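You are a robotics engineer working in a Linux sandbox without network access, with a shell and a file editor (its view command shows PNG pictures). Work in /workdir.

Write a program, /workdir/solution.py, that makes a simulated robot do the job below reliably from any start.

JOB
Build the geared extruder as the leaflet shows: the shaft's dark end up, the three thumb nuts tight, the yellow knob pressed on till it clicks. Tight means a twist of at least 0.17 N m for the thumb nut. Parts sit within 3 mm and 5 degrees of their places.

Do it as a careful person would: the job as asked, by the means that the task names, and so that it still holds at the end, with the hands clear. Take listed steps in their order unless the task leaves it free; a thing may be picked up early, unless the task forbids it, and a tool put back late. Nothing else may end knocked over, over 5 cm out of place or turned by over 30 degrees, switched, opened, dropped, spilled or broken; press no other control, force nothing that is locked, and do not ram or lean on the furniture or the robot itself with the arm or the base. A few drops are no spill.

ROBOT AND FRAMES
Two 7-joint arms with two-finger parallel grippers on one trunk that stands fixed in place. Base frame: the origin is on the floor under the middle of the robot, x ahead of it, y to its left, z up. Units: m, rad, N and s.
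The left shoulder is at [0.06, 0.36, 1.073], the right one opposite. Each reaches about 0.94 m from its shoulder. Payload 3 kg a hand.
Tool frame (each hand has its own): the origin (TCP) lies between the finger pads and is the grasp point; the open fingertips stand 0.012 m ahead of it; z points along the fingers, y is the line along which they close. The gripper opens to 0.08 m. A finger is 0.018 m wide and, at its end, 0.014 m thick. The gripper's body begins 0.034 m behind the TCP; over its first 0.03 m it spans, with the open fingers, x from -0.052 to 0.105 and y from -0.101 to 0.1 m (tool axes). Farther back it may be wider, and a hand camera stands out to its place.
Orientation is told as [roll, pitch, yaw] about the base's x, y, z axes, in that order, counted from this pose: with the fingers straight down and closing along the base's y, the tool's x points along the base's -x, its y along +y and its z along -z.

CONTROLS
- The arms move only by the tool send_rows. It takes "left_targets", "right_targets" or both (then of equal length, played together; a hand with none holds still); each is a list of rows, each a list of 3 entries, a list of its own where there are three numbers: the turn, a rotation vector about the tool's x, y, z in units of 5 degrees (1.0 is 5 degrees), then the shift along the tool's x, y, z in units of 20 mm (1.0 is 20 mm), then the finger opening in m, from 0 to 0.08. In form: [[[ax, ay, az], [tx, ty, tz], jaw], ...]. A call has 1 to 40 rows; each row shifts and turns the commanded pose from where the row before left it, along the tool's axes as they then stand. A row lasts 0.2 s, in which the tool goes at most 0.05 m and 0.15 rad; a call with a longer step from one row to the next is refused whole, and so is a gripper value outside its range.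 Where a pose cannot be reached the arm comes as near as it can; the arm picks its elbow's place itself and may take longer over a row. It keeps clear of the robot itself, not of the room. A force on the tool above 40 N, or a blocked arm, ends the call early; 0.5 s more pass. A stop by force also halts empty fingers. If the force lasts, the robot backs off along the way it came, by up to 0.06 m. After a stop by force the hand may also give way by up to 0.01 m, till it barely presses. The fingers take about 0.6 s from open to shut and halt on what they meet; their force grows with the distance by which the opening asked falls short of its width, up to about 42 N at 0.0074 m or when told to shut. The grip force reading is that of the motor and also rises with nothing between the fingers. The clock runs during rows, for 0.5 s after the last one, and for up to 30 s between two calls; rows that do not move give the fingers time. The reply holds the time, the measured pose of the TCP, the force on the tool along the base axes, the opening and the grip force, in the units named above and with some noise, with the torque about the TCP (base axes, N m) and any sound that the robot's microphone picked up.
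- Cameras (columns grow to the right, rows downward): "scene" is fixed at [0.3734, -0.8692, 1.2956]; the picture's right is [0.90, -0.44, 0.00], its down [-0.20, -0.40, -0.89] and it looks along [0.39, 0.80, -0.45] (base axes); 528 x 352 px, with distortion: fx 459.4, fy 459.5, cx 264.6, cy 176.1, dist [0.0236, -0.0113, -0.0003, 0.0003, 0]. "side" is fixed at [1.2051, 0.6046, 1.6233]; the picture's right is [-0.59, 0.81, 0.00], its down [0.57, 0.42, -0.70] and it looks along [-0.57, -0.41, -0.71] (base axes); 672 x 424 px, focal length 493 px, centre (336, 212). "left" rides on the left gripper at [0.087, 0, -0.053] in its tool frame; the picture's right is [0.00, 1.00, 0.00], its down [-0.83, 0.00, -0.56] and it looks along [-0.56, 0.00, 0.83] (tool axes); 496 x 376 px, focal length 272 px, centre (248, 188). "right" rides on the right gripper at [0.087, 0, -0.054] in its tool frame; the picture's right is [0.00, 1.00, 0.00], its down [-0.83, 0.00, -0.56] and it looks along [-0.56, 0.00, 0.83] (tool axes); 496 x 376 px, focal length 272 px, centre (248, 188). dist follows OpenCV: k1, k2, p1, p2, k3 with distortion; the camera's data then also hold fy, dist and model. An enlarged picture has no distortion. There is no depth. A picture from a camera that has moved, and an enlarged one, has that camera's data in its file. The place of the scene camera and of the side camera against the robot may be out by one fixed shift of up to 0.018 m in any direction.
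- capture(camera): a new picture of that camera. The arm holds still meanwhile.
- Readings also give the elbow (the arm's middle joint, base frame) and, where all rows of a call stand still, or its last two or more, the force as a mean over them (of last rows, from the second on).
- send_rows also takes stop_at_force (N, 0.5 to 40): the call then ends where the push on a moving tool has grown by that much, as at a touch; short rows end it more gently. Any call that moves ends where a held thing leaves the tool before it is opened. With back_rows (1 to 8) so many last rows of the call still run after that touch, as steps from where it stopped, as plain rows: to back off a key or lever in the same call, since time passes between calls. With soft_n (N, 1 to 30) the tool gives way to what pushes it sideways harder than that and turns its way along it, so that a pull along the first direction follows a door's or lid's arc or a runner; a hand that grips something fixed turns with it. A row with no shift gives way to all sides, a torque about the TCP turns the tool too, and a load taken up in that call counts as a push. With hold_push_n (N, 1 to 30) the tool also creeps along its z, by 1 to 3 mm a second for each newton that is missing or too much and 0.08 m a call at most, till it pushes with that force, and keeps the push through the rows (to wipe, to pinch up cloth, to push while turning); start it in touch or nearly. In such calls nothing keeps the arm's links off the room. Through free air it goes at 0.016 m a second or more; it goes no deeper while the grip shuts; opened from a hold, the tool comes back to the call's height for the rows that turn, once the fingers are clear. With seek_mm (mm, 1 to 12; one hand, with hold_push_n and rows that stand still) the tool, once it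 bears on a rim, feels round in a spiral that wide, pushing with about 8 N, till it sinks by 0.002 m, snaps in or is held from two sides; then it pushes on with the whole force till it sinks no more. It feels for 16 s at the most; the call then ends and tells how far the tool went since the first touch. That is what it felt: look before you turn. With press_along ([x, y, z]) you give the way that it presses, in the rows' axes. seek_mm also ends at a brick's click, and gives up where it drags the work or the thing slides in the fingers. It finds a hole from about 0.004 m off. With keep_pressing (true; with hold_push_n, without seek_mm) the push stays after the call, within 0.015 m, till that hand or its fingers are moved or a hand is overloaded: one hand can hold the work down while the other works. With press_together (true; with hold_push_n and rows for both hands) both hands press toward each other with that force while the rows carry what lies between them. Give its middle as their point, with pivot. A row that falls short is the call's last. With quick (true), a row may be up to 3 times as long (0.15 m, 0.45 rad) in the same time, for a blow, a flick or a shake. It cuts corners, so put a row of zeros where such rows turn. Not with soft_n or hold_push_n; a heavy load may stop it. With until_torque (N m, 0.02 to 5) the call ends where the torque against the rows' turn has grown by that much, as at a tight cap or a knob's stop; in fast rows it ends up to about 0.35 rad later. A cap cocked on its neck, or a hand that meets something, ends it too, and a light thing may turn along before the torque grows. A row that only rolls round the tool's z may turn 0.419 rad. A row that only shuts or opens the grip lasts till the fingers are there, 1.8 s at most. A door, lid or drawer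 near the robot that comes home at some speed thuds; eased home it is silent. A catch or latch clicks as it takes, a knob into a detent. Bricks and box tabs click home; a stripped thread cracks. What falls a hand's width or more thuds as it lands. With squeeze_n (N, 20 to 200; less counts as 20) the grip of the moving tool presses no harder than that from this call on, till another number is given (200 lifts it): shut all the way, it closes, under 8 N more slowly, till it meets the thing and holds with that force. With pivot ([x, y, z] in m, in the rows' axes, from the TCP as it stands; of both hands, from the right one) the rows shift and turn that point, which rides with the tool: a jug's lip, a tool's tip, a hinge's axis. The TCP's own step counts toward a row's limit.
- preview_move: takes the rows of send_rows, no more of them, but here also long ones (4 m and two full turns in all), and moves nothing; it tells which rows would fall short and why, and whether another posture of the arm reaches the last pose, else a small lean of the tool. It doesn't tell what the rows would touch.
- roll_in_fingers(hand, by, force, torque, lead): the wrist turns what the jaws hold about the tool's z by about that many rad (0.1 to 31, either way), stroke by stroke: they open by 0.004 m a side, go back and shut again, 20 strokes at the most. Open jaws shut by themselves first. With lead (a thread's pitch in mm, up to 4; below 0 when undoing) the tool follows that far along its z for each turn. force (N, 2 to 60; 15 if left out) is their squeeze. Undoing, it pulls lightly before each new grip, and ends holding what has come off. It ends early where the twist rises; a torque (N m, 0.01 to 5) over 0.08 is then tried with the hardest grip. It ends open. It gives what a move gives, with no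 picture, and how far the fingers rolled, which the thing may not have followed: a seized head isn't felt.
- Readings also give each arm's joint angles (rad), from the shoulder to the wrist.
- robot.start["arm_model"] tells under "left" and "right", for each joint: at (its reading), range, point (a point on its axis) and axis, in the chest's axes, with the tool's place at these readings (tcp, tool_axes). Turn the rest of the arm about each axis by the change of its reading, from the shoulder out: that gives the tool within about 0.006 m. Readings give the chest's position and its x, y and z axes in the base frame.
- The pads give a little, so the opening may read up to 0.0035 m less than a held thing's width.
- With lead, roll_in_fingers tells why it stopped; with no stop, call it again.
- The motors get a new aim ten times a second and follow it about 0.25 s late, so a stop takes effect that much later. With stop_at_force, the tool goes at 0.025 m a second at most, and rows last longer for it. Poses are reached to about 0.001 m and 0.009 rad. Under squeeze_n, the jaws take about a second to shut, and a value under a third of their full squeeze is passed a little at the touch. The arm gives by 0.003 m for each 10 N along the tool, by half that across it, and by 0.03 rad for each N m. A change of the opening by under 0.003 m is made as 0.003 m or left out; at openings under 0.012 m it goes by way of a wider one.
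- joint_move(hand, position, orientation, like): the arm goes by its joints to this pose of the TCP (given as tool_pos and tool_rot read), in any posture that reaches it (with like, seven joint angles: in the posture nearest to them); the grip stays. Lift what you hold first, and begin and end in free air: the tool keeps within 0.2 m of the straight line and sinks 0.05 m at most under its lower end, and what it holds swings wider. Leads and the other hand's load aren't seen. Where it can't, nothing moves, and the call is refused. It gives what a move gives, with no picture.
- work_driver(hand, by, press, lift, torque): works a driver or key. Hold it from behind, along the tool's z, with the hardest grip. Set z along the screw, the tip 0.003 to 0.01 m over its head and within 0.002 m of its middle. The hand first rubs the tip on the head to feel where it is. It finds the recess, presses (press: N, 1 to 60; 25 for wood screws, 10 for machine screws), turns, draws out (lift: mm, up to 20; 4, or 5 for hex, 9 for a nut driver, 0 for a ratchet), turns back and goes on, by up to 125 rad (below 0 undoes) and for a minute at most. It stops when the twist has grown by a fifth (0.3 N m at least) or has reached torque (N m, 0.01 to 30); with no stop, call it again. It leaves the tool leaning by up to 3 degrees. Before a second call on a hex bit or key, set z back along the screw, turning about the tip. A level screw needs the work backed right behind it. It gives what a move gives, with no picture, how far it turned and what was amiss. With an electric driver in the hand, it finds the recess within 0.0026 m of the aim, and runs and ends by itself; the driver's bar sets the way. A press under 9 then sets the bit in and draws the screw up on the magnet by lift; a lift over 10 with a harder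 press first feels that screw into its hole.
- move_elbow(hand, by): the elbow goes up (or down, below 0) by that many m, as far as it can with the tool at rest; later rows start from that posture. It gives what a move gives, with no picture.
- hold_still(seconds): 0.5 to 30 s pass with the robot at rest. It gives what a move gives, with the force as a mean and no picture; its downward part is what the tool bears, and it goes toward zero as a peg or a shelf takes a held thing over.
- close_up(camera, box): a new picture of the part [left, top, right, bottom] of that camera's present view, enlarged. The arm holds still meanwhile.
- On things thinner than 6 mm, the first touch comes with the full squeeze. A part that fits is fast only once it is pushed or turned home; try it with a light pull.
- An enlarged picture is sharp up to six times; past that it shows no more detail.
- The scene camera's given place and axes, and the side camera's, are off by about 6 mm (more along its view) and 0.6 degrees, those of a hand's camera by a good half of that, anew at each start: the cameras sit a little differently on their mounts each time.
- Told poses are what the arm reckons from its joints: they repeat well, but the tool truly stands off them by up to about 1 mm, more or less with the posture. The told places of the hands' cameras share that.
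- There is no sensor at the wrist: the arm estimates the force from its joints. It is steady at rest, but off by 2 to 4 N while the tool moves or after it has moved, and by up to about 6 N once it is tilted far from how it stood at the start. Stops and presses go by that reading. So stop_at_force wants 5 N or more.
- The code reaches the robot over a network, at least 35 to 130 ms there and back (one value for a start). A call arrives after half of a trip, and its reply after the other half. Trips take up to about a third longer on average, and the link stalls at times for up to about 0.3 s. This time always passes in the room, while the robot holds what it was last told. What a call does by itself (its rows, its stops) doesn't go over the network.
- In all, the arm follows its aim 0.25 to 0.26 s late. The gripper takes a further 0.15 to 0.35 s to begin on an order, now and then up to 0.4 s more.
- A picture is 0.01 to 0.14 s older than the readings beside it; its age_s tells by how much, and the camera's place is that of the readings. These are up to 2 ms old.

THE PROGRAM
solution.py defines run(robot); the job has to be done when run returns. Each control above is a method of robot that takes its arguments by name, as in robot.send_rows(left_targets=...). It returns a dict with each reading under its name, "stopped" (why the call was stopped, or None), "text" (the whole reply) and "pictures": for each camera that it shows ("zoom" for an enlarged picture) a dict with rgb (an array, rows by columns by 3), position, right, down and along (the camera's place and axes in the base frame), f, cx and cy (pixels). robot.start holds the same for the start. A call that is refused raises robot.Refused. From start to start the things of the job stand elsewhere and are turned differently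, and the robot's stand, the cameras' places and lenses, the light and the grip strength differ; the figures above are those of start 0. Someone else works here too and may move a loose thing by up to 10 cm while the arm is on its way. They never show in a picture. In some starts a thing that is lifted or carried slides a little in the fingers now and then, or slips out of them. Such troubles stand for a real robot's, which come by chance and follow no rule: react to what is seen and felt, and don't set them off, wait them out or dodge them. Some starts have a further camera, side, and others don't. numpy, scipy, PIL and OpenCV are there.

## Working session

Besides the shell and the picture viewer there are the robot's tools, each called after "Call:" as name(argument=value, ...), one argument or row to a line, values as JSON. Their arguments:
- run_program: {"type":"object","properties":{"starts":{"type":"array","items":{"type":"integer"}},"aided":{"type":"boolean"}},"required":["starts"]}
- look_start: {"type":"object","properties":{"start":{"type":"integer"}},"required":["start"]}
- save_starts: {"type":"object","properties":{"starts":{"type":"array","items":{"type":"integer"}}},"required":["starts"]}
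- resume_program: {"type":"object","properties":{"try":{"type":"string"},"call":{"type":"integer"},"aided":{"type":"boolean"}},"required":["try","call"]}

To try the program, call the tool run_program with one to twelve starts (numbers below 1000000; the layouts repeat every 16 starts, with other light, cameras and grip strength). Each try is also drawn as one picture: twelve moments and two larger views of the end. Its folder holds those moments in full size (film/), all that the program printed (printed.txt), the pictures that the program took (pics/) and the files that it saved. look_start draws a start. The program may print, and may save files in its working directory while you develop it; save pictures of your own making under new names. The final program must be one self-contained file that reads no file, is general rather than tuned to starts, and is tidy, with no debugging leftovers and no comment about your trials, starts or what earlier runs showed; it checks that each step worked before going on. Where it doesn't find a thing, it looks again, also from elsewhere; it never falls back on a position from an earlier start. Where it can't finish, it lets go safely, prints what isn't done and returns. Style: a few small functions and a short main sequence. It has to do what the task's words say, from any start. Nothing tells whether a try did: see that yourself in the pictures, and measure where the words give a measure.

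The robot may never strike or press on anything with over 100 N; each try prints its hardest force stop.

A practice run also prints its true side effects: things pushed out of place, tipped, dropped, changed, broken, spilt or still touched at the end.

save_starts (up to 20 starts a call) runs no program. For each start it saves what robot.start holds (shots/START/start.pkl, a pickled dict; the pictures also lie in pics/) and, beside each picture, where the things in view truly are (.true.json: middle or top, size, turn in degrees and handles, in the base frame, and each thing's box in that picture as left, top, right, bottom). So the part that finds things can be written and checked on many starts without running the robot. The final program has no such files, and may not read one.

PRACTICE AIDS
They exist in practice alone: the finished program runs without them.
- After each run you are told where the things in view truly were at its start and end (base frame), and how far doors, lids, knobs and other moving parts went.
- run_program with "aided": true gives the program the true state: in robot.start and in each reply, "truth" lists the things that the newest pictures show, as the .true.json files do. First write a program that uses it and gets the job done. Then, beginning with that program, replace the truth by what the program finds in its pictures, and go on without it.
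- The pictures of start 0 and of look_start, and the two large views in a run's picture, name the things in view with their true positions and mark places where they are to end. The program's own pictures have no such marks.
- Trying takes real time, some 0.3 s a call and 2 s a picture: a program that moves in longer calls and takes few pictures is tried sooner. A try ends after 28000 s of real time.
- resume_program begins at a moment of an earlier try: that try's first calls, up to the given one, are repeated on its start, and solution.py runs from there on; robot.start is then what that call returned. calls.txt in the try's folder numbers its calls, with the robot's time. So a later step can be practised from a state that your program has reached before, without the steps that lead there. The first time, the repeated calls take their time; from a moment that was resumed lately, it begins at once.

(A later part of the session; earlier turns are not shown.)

View /workdir/pics/leaflet.png

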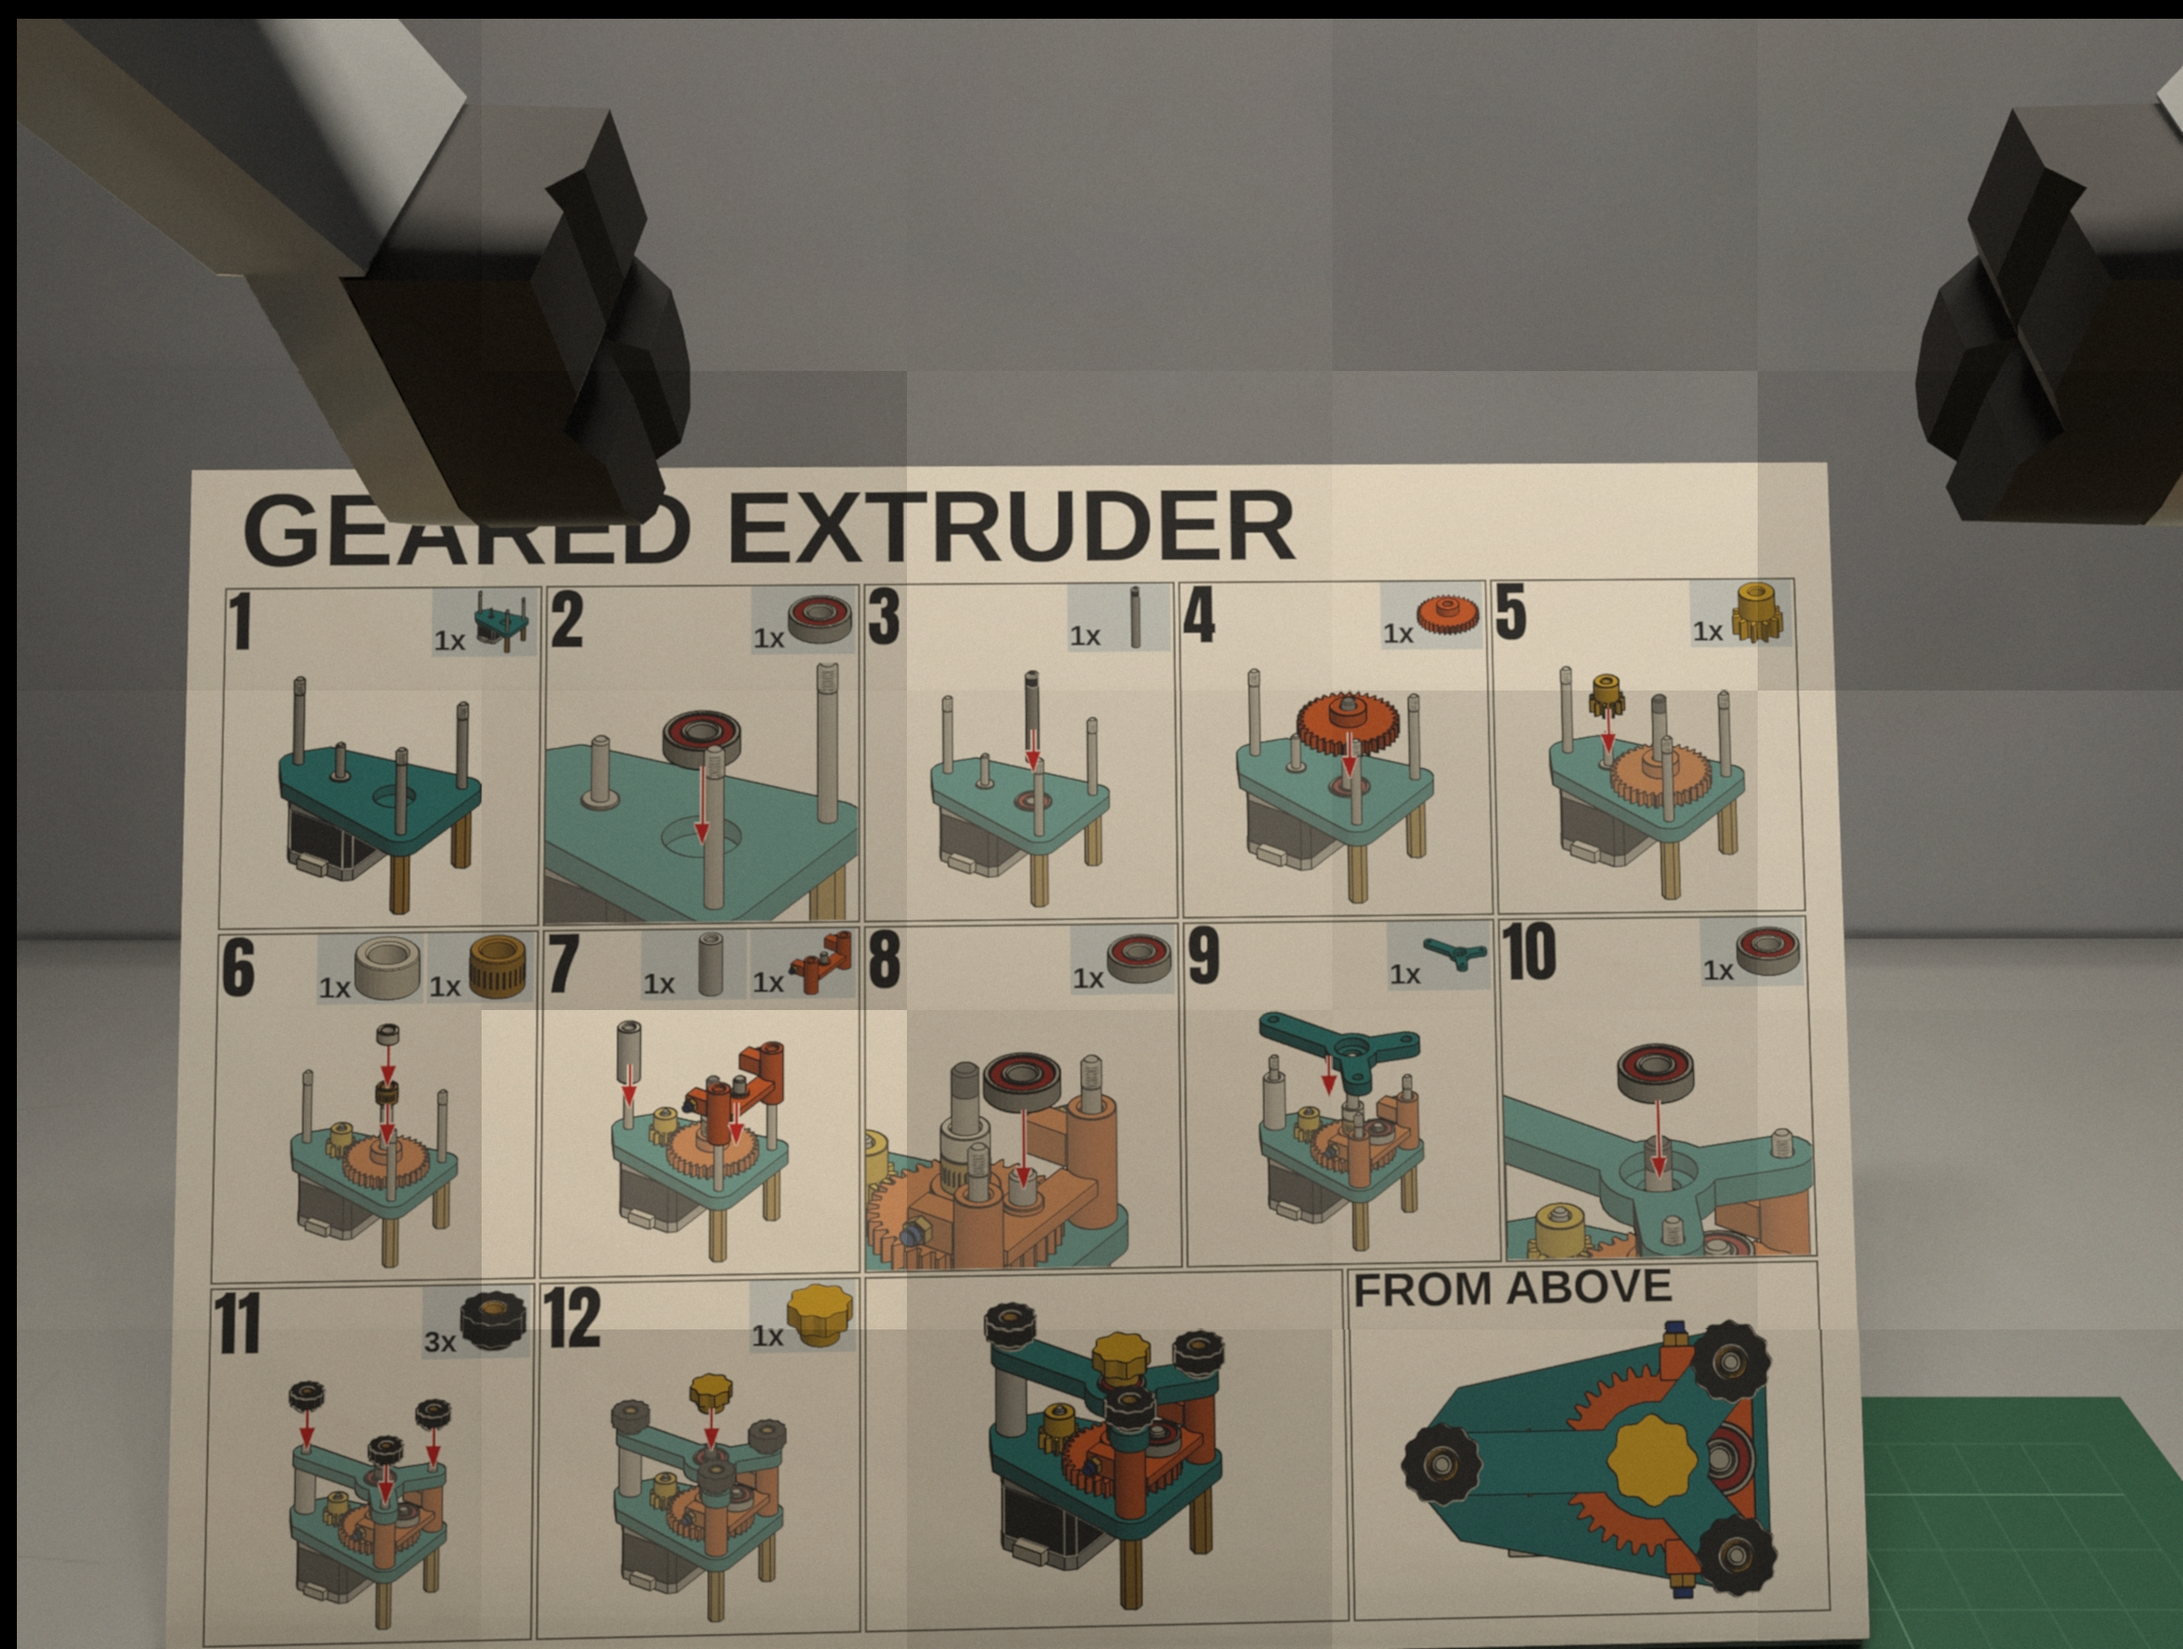

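```bash
cd /workdir; cat > dev/lib.py <<'EOF'
import numpy as np, pickle, time, cv2
from scipy.spatial.transform import Rotation as Rot
from PIL import Image
DOWN=np.diag([-1.,1.,-1.])
def rpy(r,p,y): return Rot.from_euler('xyz',[r,p,y]).as_matrix()@DOWN
def to_rpy(R): return Rot.from_matrix(R@DOWN).as_euler('xyz')
def rv(v): return Rot.from_rotvec(v).as_matrix()
def logR(R): return Rot.from_matrix(R).as_rotvec()
class Bot:
    def __init__(s,robot):
        s.r=robot; s.last=robot.start; s.jaw={'left':min(.08,s.last['left_width']),'right':min(.08,s.last['right_width'])}; s.shots=[]
    def call(s,name,**kw):
        r=getattr(s.r,name)(**kw)
        if 'right_tool_pos' in r: s.last=r
        return r
    def pose(s,h): return np.array(s.last[h+'_tool_pos']),rpy(*s.last[h+'_tool_rot'])
    def rows(s,h,way,jaw=None,step=0.03,turn=0.12):
        p,R=s.pose(h); rows=[]
        if jaw is not None: s.jaw[h]=jaw
        for q,Q in way:
            q=np.asarray(q,float); w=logR(R.T@Q); n=int(max(1,np.ceil(np.linalg.norm(q-p)/step),np.ceil(np.linalg.norm(w)/turn)))
            d=(q-p)/n
            for i in range(n):
                rows.append([(w/n/np.radians(5)).tolist(),(R.T@d/.02).tolist(),s.jaw[h]]); R=R@rv(w/n)
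            p=q
        return rows
    def move(s,h,p,R=None,jaw=None,step=0.03,**kw):
        if R is None: R=s.pose(h)[1]
        rows=s.rows(h,[(p,R)],jaw,step)
        for i in range(0,len(rows),40): r=s.call('send_rows',**{h+'_targets':rows[i:i+40]},**kw)
        return r
    def grip(s,h,jaw,**kw):
        s.jaw[h]=jaw
        return s.call('send_rows',**{h+'_targets':[[[0,0,0],[0,0,0],jaw]]},**kw)
    def still(s,h,n=3,**kw):
        return s.call('send_rows',**{h+'_targets':[[[0,0,0],[0,0,0],s.jaw[h]]]*n},**kw)
    def cap(s,h,name=None):
        r=s.call('capture',camera=h); c=r['pictures'][h]; s.cam=c; s.keep(h,c,name,r); return c
    def keep(s,h,c,name,r):
        if name:
            Image.fromarray(c['rgb']).save(name+'.png')
            d=dict(c); d['hand']=h; d['truth']=r.get('truth')
            if h in s.jaw: d['p'],d['R']=s.pose(h); d['width']=s.last[h+'_width']
            pickle.dump(d,open(name+'.pkl','wb'))
    def nominal(s,h):
        if h not in s.jaw: return s.r.start['pictures'][h]
        p,R=s.pose(h)
        return dict(position=p+R@[.087,0,-.0535],right=R@[0,1,0],down=R@[-.8265,0,-.563],along=R@[-.563,0,.8265],f=272.4,cx=248,cy=188)
    def zoom(s,h,P,half,name=None):
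        c=s.nominal(h); d=np.asarray(P)-c['position']; z=d@c['along']
        u=c['cx']+c['f']*(d@c['right'])/z; v=c['cy']+c['f']*(d@c['down'])/z
        W,H=2*c['cx'],2*c['cy']
        if h=='scene': H,W=c['rgb'].shape[:2]
        b=min(H/2,max(H/12,c['f']*half/z)); a=b*W/H
        u=np.clip(u,a,W-a); v=np.clip(v,b,H-b)
        r=s.call('close_up',camera=h,box=[int(round(x)) for x in (u-a,v-b,u+a,v+b)]); c=r['pictures']['zoom']; s.keep(h,c,name,r); return c
def thing(truth,name,k=0):
    L=truth['things'] if isinstance(truth,dict) else truth
    return [t for t in L if t['name']==name][k]
def sheet(names,out,cols=3,rot=True,scale=1):
    ims=[Image.open(n).convert('RGB') for n in names]
    w=max(i.size[0] for i in ims); h=max(i.size[1] for i in ims)
    W=Image.new('RGB',(w*cols,h*((len(ims)+cols-1)//cols)))
    for k,i in enumerate(ims): W.paste(i.rotate(180) if rot else i,(w*(k%cols),h*(k//cols)))
    if scale!=1: W=W.resize((int(W.size[0]*scale),int(W.size[1]*scale)),Image.LANCZOS)
    W.save(out)
EOF
cat > solution.py <<'EOF'
import sys; sys.path.insert(0,'/workdir/dev')
from lib import *
def run(robot):
    b=Bot(robot); h='right'
    print(robot.start['truth'] if not isinstance(robot.start['truth'],list) else robot.start['truth'][:2])
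    b.move(h,[0.70,-0.1,0.95],rpy(0,0,0)); print(b.pose(h))
    for P in ([.795,0,.86],[.826,-.035,.86],[.934,-.41,.75],[.835,-.224,.76]):
        for pitch in (0,-.1,-.2,-.3):
            r=robot.preview_move(right_targets=b.rows(h,[(P,rpy(0,pitch,.3))],step=1,turn=1)); print(P,pitch,r['text'])
    t=time.time()
    b.move(h,[0.76,0,0.91],rpy(0,-0.2,0)); print(b.pose(h),time.time()-t); b.cap(h,'a0'); b.zoom(h,[.795,0,.80],.065,'a1');print(time.time()-t)
    b.move(h,[0.82,0,0.93],rpy(0,-0.25,0)); print(b.pose(h)); b.zoom(h,[.795,0,.80],.065,'a2')
    b.move(h,[0.68,0,0.82],rpy(0,-0.7,0)); print(b.pose(h)); b.zoom(h,[.795,0,.80],.065,'a3')
    b.move(h,[0.72,-0.1,0.90],rpy(0,-0.3,0.8)); print(b.pose(h)); b.zoom(h,[.795,0,.80],.065,'a4')
    b.move(h,[0.76,-0.22,0.84],rpy(0,-0.2,0)); b.cap(h,'a5'); b.zoom(h,[.835,-.224,.76],.045,'a6')
    b.move(h,[0.68,-0.15,0.82],rpy(0,0,0)); b.zoom(h,[.728,-.172,.767],.025,'a7'); b.zoom(h,[0.681, -0.118, 0.751],.025,'a8')
    b.move(h,[0.79,-0.346,0.82],rpy(0,-0.2,0)); b.zoom(h,[0.815, -0.346, 0.756],.02,'a9')
    b.move(h,[0.6,-0.3,0.95],rpy(0,0,0))
    h='left'
    b.move(h,[0.6,0.3,0.95],rpy(0,0,0))
    b.move(h,[0.70,0.2,0.85],rpy(0,-0.1,0)); b.cap(h,'b0')
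    b.zoom(h,[0.745, 0.185, 0.758],.02,'b1'); b.zoom(h,[0.707, 0.194, 0.758],.02,'b2'); b.zoom(h,[0.815, 0.242, 0.76],.04,'b3'); b.zoom(h,[0.811, 0.099, 0.767],.05,'b4')
    b.move(h,[0.69,0.3,0.86],rpy(0,-0.3,0)); b.zoom(h,[0.745, 0.305, 0.78],.04,'b5')
    b.move(h,[0.78,0.32,0.85],rpy(0,-0.3,0)); b.zoom(h,[0.804, 0.343, 0.754],.015,'b6'); b.zoom(h,[0.855, 0.295, 0.759],.015,'b7')
    b.move(h,[0.78,0.12,0.85],rpy(0,-0.2,-.3)); b.zoom(h,[0.811, 0.099, 0.767],.04,'b8')
    print(time.time()-t)
EOF
```

```text
(no output)
```

Call:
run_program(
  starts=[0],
  aided=true,
)

```text
start 0: the program ran to its end; ended at 31 s after 49 calls; force stops 0; side effects: none; picture: runs/004_start0/film.png
truly, at the start (base frame, m): sealed bearing middle [0.745, 0.125, 0.758], turned -90.0 degrees; sealed bearing middle [0.745, 0.185, 0.758], turned -90.0 degrees; sealed bearing middle [0.745, 0.245, 0.758], turned -90.0 degrees; drive shaft middle [0.745, 0.305, 0.78], turned -90.0 degrees; large gear middle [0.815, 0.242, 0.76], turned -76.0 degrees; pinion middle [0.707, 0.194, 0.758], turned 47.0 degrees; brass drive roller middle [0.804, 0.343, 0.754], turned 28.0 degrees; nylon sleeve middle [0.855, 0.295, 0.759], turned -90.0 degrees; idler bridge middle [0.811, 0.099, 0.767], turned 77.0 degrees; long spacer middle [0.728, -0.172, 0.767], turned -161.0 degrees; bearing cover middle [0.835, -0.224, 0.763], turned -90.0 degrees; thumb nut middle [0.679, -0.359, 0.747], turned -39.0 degrees; thumb nut middle [0.815, -0.346, 0.756], turned 158.0 degrees; thumb nut middle [0.934, -0.41, 0.747], turned -14.0 degrees; feed knob middle [0.681, -0.118, 0.751], turned 52.0 degrees; extruder base middle [0.795, 0.004, 0.8], turned -90.0 degrees
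truly, at the end (base frame, m): sealed bearing middle [0.745, 0.125, 0.758], turned -90.0 degrees; sealed bearing middle [0.745, 0.185, 0.758], turned -90.0 degrees; sealed bearing middle [0.745, 0.245, 0.758], turned -90.0 degrees; drive shaft middle [0.745, 0.305, 0.78], turned -90.0 degrees; large gear middle [0.815, 0.242, 0.76], turned -76.0 degrees; pinion middle [0.707, 0.194, 0.758], turned 47.0 degrees; brass drive roller middle [0.804, 0.343, 0.754], turned 28.0 degrees; nylon sleeve middle [0.855, 0.295, 0.759], turned -90.0 degrees; idler bridge middle [0.811, 0.099, 0.767], turned 77.0 degrees; long spacer middle [0.728, -0.172, 0.767], turned -161.0 degrees; bearing cover middle [0.835, -0.224, 0.763], turned -90.0 degrees; thumb nut middle [0.679, -0.359, 0.747], turned -39.0 degrees; thumb nut middle [0.815, -0.346, 0.756], turned 158.0 degrees; thumb nut middle [0.934, -0.41, 0.747], turned -14.0 degrees; feed knob middle [0.681, -0.118, 0.751], turned 52.0 degrees; extruder base middle [0.795, 0.004, 0.8], turned -90.0 degrees
here; it does with the tool turned by [0.471, -0.244, 0.0] rad about the base axes)
[0.795, 0, 0.86] -0.1 every row is in reach
[0.795, 0, 0.86] -0.2 every row is in reach
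[0.795, 0, 0.86] -0.3 every row is in reach
[0.826, -0.035, 0.86] 0 right hand would fall short: row 1 (row 1: the arm is stretched; short by 0.029 m and 0.052 rad; no clear posture reaches the last pose from here; it does with the tool turned by [0.157, -0.506, 0.0] rad about the base axes)
[0.826, -0.035, 0.86] -0.1 right hand would fall short: row 1 (row 1: the arm is stretched; short by 0.006 m and 0.017 rad; no clear posture reaches the last pose from here; it does with the tool turned by [0.454, -0.244, 0.035] rad about the base axes)
[0.826, -0.035, 0.86] -0.2 every row is in reach
[0.826, -0.035, 0.86] -0.3 every row is in reach
[0.934, -0.41, 0.75] 0 right hand would fall short: row 1 (row 1: the arm is stretched; short by 0.128 m and 0.087 rad; no clear posture reaches the last pose from here)
[0.934, -0.41, 0.75] -0.1 right hand would fall short: row 1 (row 1: the arm is stretched; short by 0.102 m and 0.07 rad; no clear posture reaches the last pose from here)
[0.934, -0.41, 0.75] -0.2 right hand would fall short: row 1 (row 1: the arm is stretched; short by 0.074 m and 0.052 rad; no clear posture reaches the last pose from here)
[0.934, -0.41, 0.75] -0.3 right hand would fall short: row 1 (row 1: the arm is stretched; short by 0.05 m and 0.052 rad; no clear posture reaches the last pose from here)
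[0.835, -0.224, 0.76] 0 every row is in reach
[0.835, -0.224, 0.76] -0.1 every row is in reach
[0.835, -0.224, 0.76] -0.2 every row is in reach
[0.835, -0.224, 0.76] -0.3 every row is in reach
(array([7.593e-01, 4.000e-04, 9.107e-01]), array([[-0.97986742,  0.        ,  0.1996493 ],
       [ 0.        ,  1.        ,  0.        ],
       [-0.1996493 ,  0.        , -0.97986742]])) 0.974672794342041
2.3085362911224365
(array([ 8.197e-01, -1.000e-04,  9.304e-01]), array([[-0.9686626 , -0.00150325,  0.24837575],
       [-0.00193733,  0.99999699, -0.00150325],
       [-0.24837275, -0.00193733, -0.9686626 ]]))
(array([ 0.6815, -0.0016,  0.8199]), array([[-0.76220432,  0.00423233,  0.64732268],
       [ 0.00914689,  0.99994921,  0.00423233],
       [-0.64727189,  0.00914689, -0.76220432]]))
(array([ 0.7197, -0.0977,  0.8998]), array([[-0.66308122, -0.7209222 ,  0.20148071],
       [-0.69098135,  0.69301005,  0.2056255 ],
       [-0.28786814, -0.00287301, -0.95766575]]))
32.266446352005005
```

```bash
cd /workdir/runs/004*; cat printed.txt | cut -c1-500; python3 -c "
import sys; sys.path.insert(0,'/workdir/dev')
from lib import *
sheet([f'a{i}.png' for i in range(1,10)],'/workdir/pics/a.png')
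sheet([f'b{i}.png' for i in range(9)],'/workdir/pics/b.png')
"
```

```text
[{'name': 'sealed bearing', 'centre': [0.745, 0.125, 0.758], 'size': [0.022, 0.022, 0.007], 'yaw': -90.0, 'tilt': 0, 'foot_top_z': [0.755, 0.762]}, {'name': 'sealed bearing', 'centre': [0.745, 0.185, 0.758], 'size': [0.022, 0.022, 0.007], 'yaw': -90.0, 'tilt': 0, 'foot_top_z': [0.755, 0.762]}]
(array([ 0.7007, -0.1   ,  0.9503]), array([[-0.999998,  0.      , -0.002   ],
       [ 0.      ,  1.      ,  0.      ],
       [ 0.002   ,  0.      , -0.999998]]))
[0.795, 0, 0.86] 0 right hand would fall short: row 1 (row 1: the arm is stretched; short by 0.012 m and 0.017 rad; no clear posture reaches the last pose from here; it does with the tool turned by [0.471, -0.244, 0.0] rad about the base axes)
[0.795, 0, 0.86] -0.1 every row is in reach
[0.795, 0, 0.86] -0.2 every row is in reach
[0.795, 0, 0.86] -0.3 every row is in reach
[0.826, -0.035, 0.86] 0 right hand would fall short: row 1 (row 1: the arm is stretched; short by 0.029 m and 0.052 rad; no clear posture reaches the last pose from here; it does with the tool turned by [0.157, -0.506, 0.0] rad about the base axes)
[0.826, -0.035, 0.86] -0.1 right hand would fall short: row 1 (row 1: the arm is stretched; short by 0.006 m and 0.017 rad; no clear posture reaches the last pose from here; it does with the tool turned by [0.454, -0.244, 0.035] rad about the base axes)
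[0.826, -0.035, 0.86] -0.2 every row is in reach
[0.826, -0.035, 0.86] -0.3 every row is in reach
[0.934, -0.41, 0.75] 0 right hand would fall short: row 1 (row 1: the arm is stretched; short by 0.128 m and 0.087 rad; no clear posture reaches the last pose from here)
[0.934, -0.41, 0.75] -0.1 right hand would fall short: row 1 (row 1: the arm is stretched; short by 0.102 m and 0.07 rad; no clear posture reaches the last pose from here)
[0.934, -0.41, 0.75] -0.2 right hand would fall short: row 1 (row 1: the arm is stretched; short by 0.074 m and 0.052 rad; no clear posture reaches the last pose from here)
[0.934, -0.41, 0.75] -0.3 right hand would fall short: row 1 (row 1: the arm is stretched; short by 0.05 m and 0.052 rad; no clear posture reaches the last pose from here)
[0.835, -0.224, 0.76] 0 every row is in reach
[0.835, -0.224, 0.76] -0.1 every row is in reach
[0.835, -0.224, 0.76] -0.2 every row is in reach
[0.835, -0.224, 0.76] -0.3 every row is in reach
(array([7.593e-01, 4.000e-04, 9.107e-01]), array([[-0.97986742,  0.        ,  0.1996493 ],
       [ 0.        ,  1.        ,  0.        ],
       [-0.1996493 ,  0.        , -0.97986742]])) 0.974672794342041
2.3085362911224365
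(array([ 8.197e-01, -1.000e-04,  9.304e-01]), array([[-0.9686626 , -0.00150325,  0.24837575],
       [-0.00193733,  0.99999699, -0.00150325],
       [-0.24837275, -0.00193733, -0.9686626 ]]))
(array([ 0.6815, -0.0016,  0.8199]), array([[-0.76220432,  0.00423233,  0.64732268],
       [ 0.00914689,  0.99994921,  0.00423233],
       [-0.64727189,  0.00914689, -0.76220432]]))
(array([ 0.7197, -0.0977,  0.8998]), array([[-0.66308122, -0.7209222 ,  0.20148071],
       [-0.69098135,  0.69301005,  0.2056255 ],
       [-0.28786814, -0.00287301, -0.95766575]]))
32.266446352005005
```

View /workdir/pics/a.png

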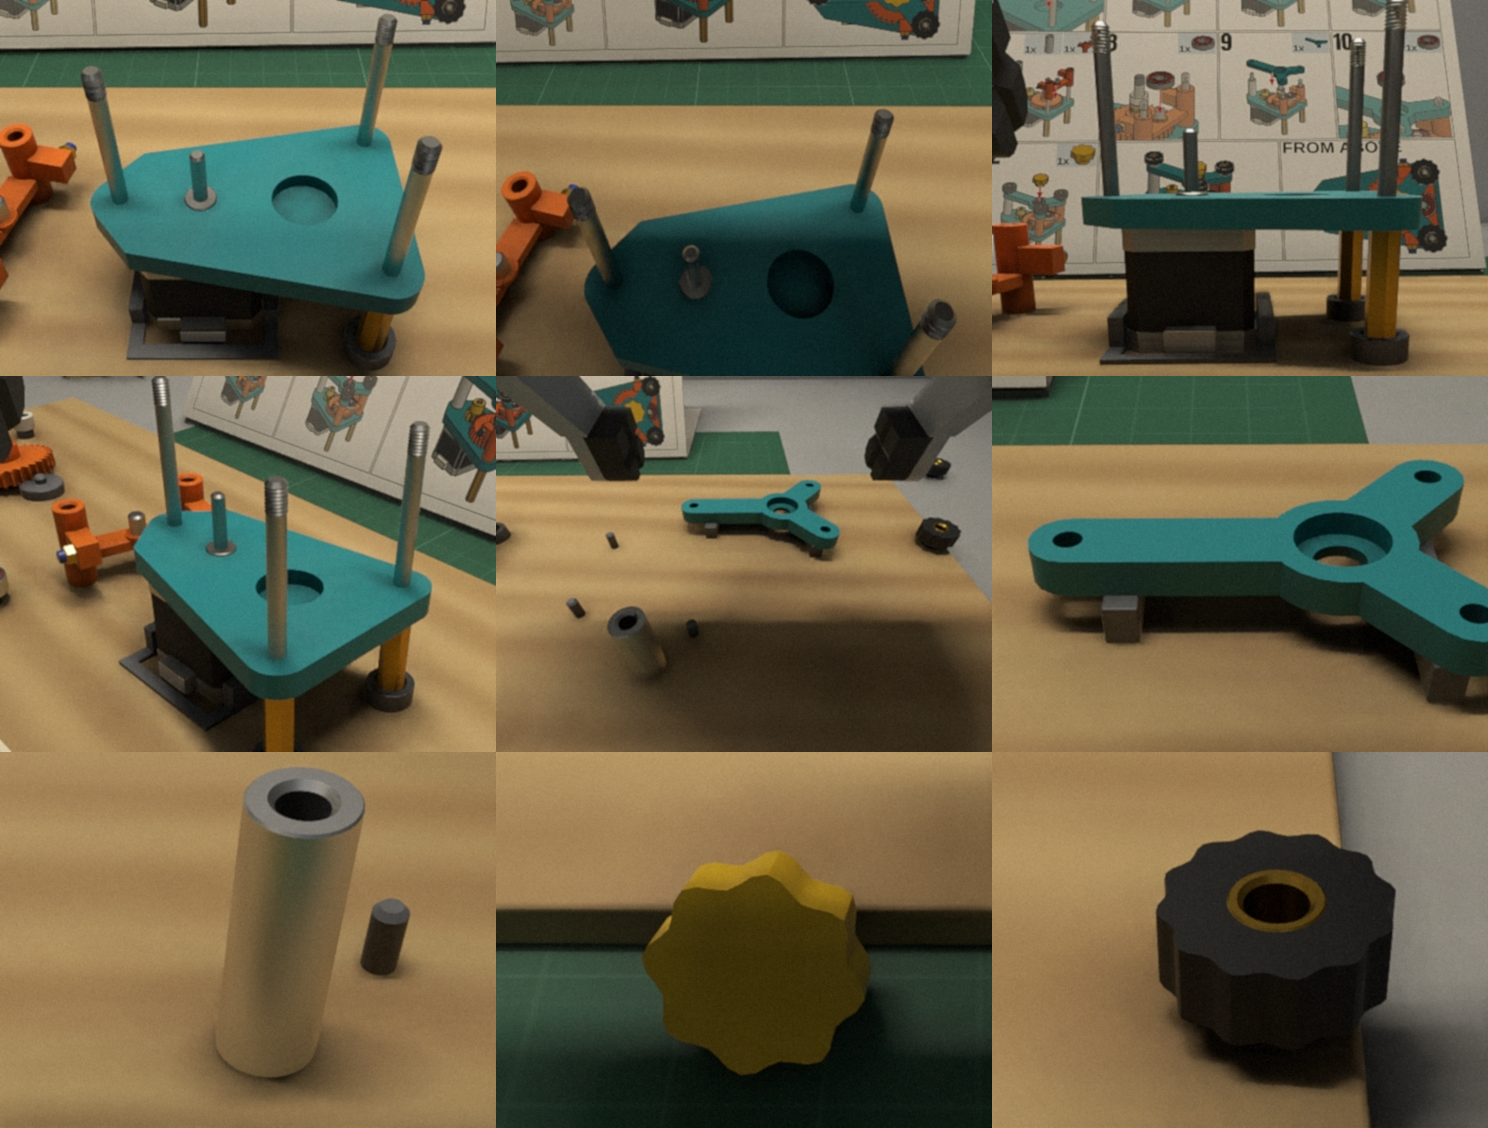

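View /workdir/pics/b.png

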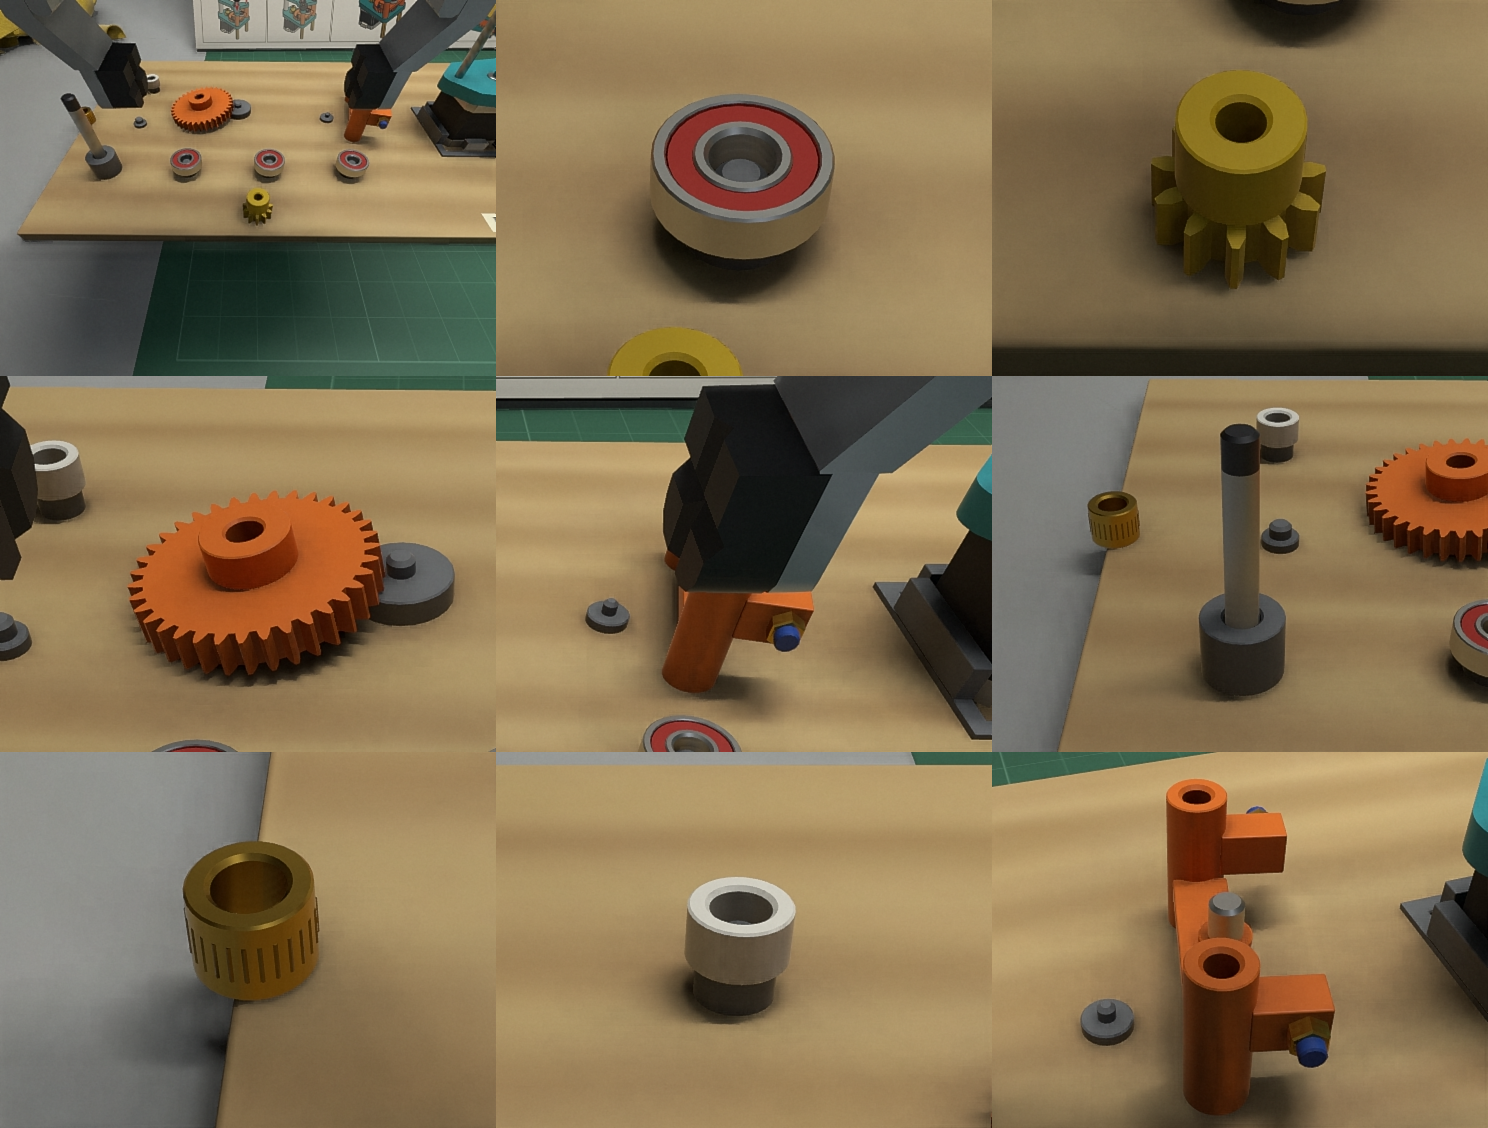

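```bash
cd /workdir; cat > solution.py <<'EOF'
import sys; sys.path.insert(0,'/workdir/dev')
from lib import *
def run(robot):
    b=Bot(robot); h='right'
    P=np.array([0.55,-0.05,1.0])
    b.move(h,P,rpy(0,0,0))
    b.move('left',[0.5,0.4,1.0],rpy(0,0,0))
    # left camera looks along -y, level
    R=rpy(0,-0.97,-np.pi/2)
    cam=np.array([0.55,0.30,1.0]); b.move('left',cam-R@[.087,0,-.0535],R); print(b.pose('left'))
    k=0
    for yaw,jaw in ((0,.08),(np.pi/2,.08),(np.pi/2,.024),(np.pi/4,.08),(-np.pi/2+.0,.008)):
        if yaw<0: b.move(h,P,rpy(0,0,0))
        b.move(h,P,rpy(0,0,yaw),jaw=jaw); b.still(h); print(b.pose(h),b.last['right_width'])
        b.zoom('left',P+[0,0,.06],.11,f'g{k}'); 
        d=pickle.load(open(f'g{k}.pkl','rb')); d['other']=b.pose(h); pickle.dump(d,open(f'g{k}.pkl','wb'));k+=1
        b.zoom('left',P+[0,0,.01],.02,f'g{k}'); 
        d=pickle.load(open(f'g{k}.pkl','rb')); d['other']=b.pose(h); pickle.dump(d,open(f'g{k}.pkl','wb'));k+=1
    b.cap(h,'g10'); b.zoom(h,P,.02,'g11')
EOF
python3 -c "
import sys; sys.path.insert(0,'/workdir/dev')
from lib import *
sheet([f'shots/{i}/pics/000_side.png' for i in range(16)],'/workdir/pics/side.png',cols=4,rot=False,scale=.7)
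"
```

```text
(no output)
```

Call:
run_program(
  starts=[1],
)

```text
start 1: the program ran to its end; ended at 30 s after 26 calls; force stops 0; side effects: none; picture: runs/005_start1/film.png
truly, at the start (base frame, m): sealed bearing middle [0.745, 0.025, 0.758], turned -90.0 degrees; sealed bearing middle [0.745, 0.085, 0.758], turned -90.0 degrees; sealed bearing middle [0.745, 0.145, 0.758], turned -90.0 degrees; drive shaft middle [0.745, 0.205, 0.78], turned -90.0 degrees; large gear middle [0.845, 0.13, 0.76], turned -141.0 degrees; pinion middle [0.715, -0.016, 0.758], turned -158.0 degrees; brass drive roller middle [0.658, 0.186, 0.746], turned 81.0 degrees; nylon sleeve middle [0.855, 0.195, 0.759], turned -90.0 degrees; idler bridge middle [0.668, -0.242, 0.752], turned 0.0 degrees; long spacer middle [0.704, -0.071, 0.767], turned 148.0 degrees; bearing cover middle [0.835, -0.324, 0.763], turned -90.0 degrees; thumb nut middle [0.747, -0.5, 0.747], turned -145.0 degrees; thumb nut middle [0.918, -0.392, 0.756], turned -128.0 degrees; thumb nut middle [0.656, -0.392, 0.747], turned -95.0 degrees; feed knob middle [0.693, -0.142, 0.757], turned -79.0 degrees
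truly, at the end (base frame, m): sealed bearing middle [0.745, 0.025, 0.758], turned -90.0 degrees; sealed bearing middle [0.745, 0.085, 0.758], turned -90.0 degrees; sealed bearing middle [0.745, 0.145, 0.758], turned -90.0 degrees; drive shaft middle [0.745, 0.205, 0.78], turned -90.0 degrees; large gear middle [0.845, 0.13, 0.76], turned -141.0 degrees; pinion middle [0.715, -0.016, 0.758], turned -158.0 degrees; brass drive roller middle [0.658, 0.186, 0.746], turned 81.0 degrees; nylon sleeve middle [0.855, 0.195, 0.759], turned -90.0 degrees; idler bridge middle [0.668, -0.242, 0.752], turned 0.0 degrees; long spacer middle [0.704, -0.071, 0.767], turned 148.0 degrees; bearing cover middle [0.835, -0.324, 0.763], turned -90.0 degrees; thumb nut middle [0.747, -0.5, 0.747], turned -145.0 degrees; thumb nut middle [0.918, -0.392, 0.756], turned -128.0 degrees; thumb nut middle [0.656, -0.392, 0.747], turned -95.0 degrees; feed knob middle [0.693, -0.142, 0.757], turned -79.0 degrees; extruder base middle [0.795, -0.096, 0.8], turned -90.0 degrees
(array([0.5501, 0.2066, 1.0407]), array([[-2.13978926e-03,  9.99995973e-01, -1.86416827e-03],
       [ 5.63644569e-01, -3.33756117e-04, -8.26017366e-01],
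       [-8.26014662e-01, -2.81823141e-03, -5.63641585e-01]]))
(array([ 0.5504, -0.0492,  1.0004]), array([[-1.,  0.,  0.],
       [ 0.,  1.,  0.],
       [ 0.,  0., -1.]])) 0.0799
(array([ 0.5497, -0.0501,  1.0003]), array([[-0.00379631, -0.99999078, -0.00200758],
       [-0.99999079,  0.00380031, -0.00199239],
       [ 0.002     ,  0.00199999, -0.999996  ]])) 0.0799
(array([ 0.5497, -0.05  ,  1.0002]), array([[ 5.20363931e-03, -9.99986461e-01, -1.04072925e-05],
       [-9.99984461e-01, -5.20364972e-03,  1.99997159e-03],
       [-1.99999867e-03,  0.00000000e+00, -9.99998000e-01]])) 0.0238
(array([ 0.5497, -0.0501,  1.0002]), array([[-0.70738261, -0.70682518,  0.00282955],
       [-0.70681953,  0.70738827,  0.00282729],
       [-0.00399999,  0.        , -0.999992  ]])) 0.0799
(array([ 0.55  , -0.0495,  1.0003]), array([[-0.0047963 ,  0.99998648,  0.00200957],
       [ 0.9999865 ,  0.0048003 , -0.00199038],
       [-0.002     ,  0.00199999, -0.999996  ]])) 0.0086
```

```bash
cd /workdir/runs/005*; python3 -c "
import sys; sys.path.insert(0,'/workdir/dev')
from lib import *
sheet([f'g{i}.png' for i in range(12)],'/workdir/pics/a.png',cols=4)
"
```

```text
(no output)
```

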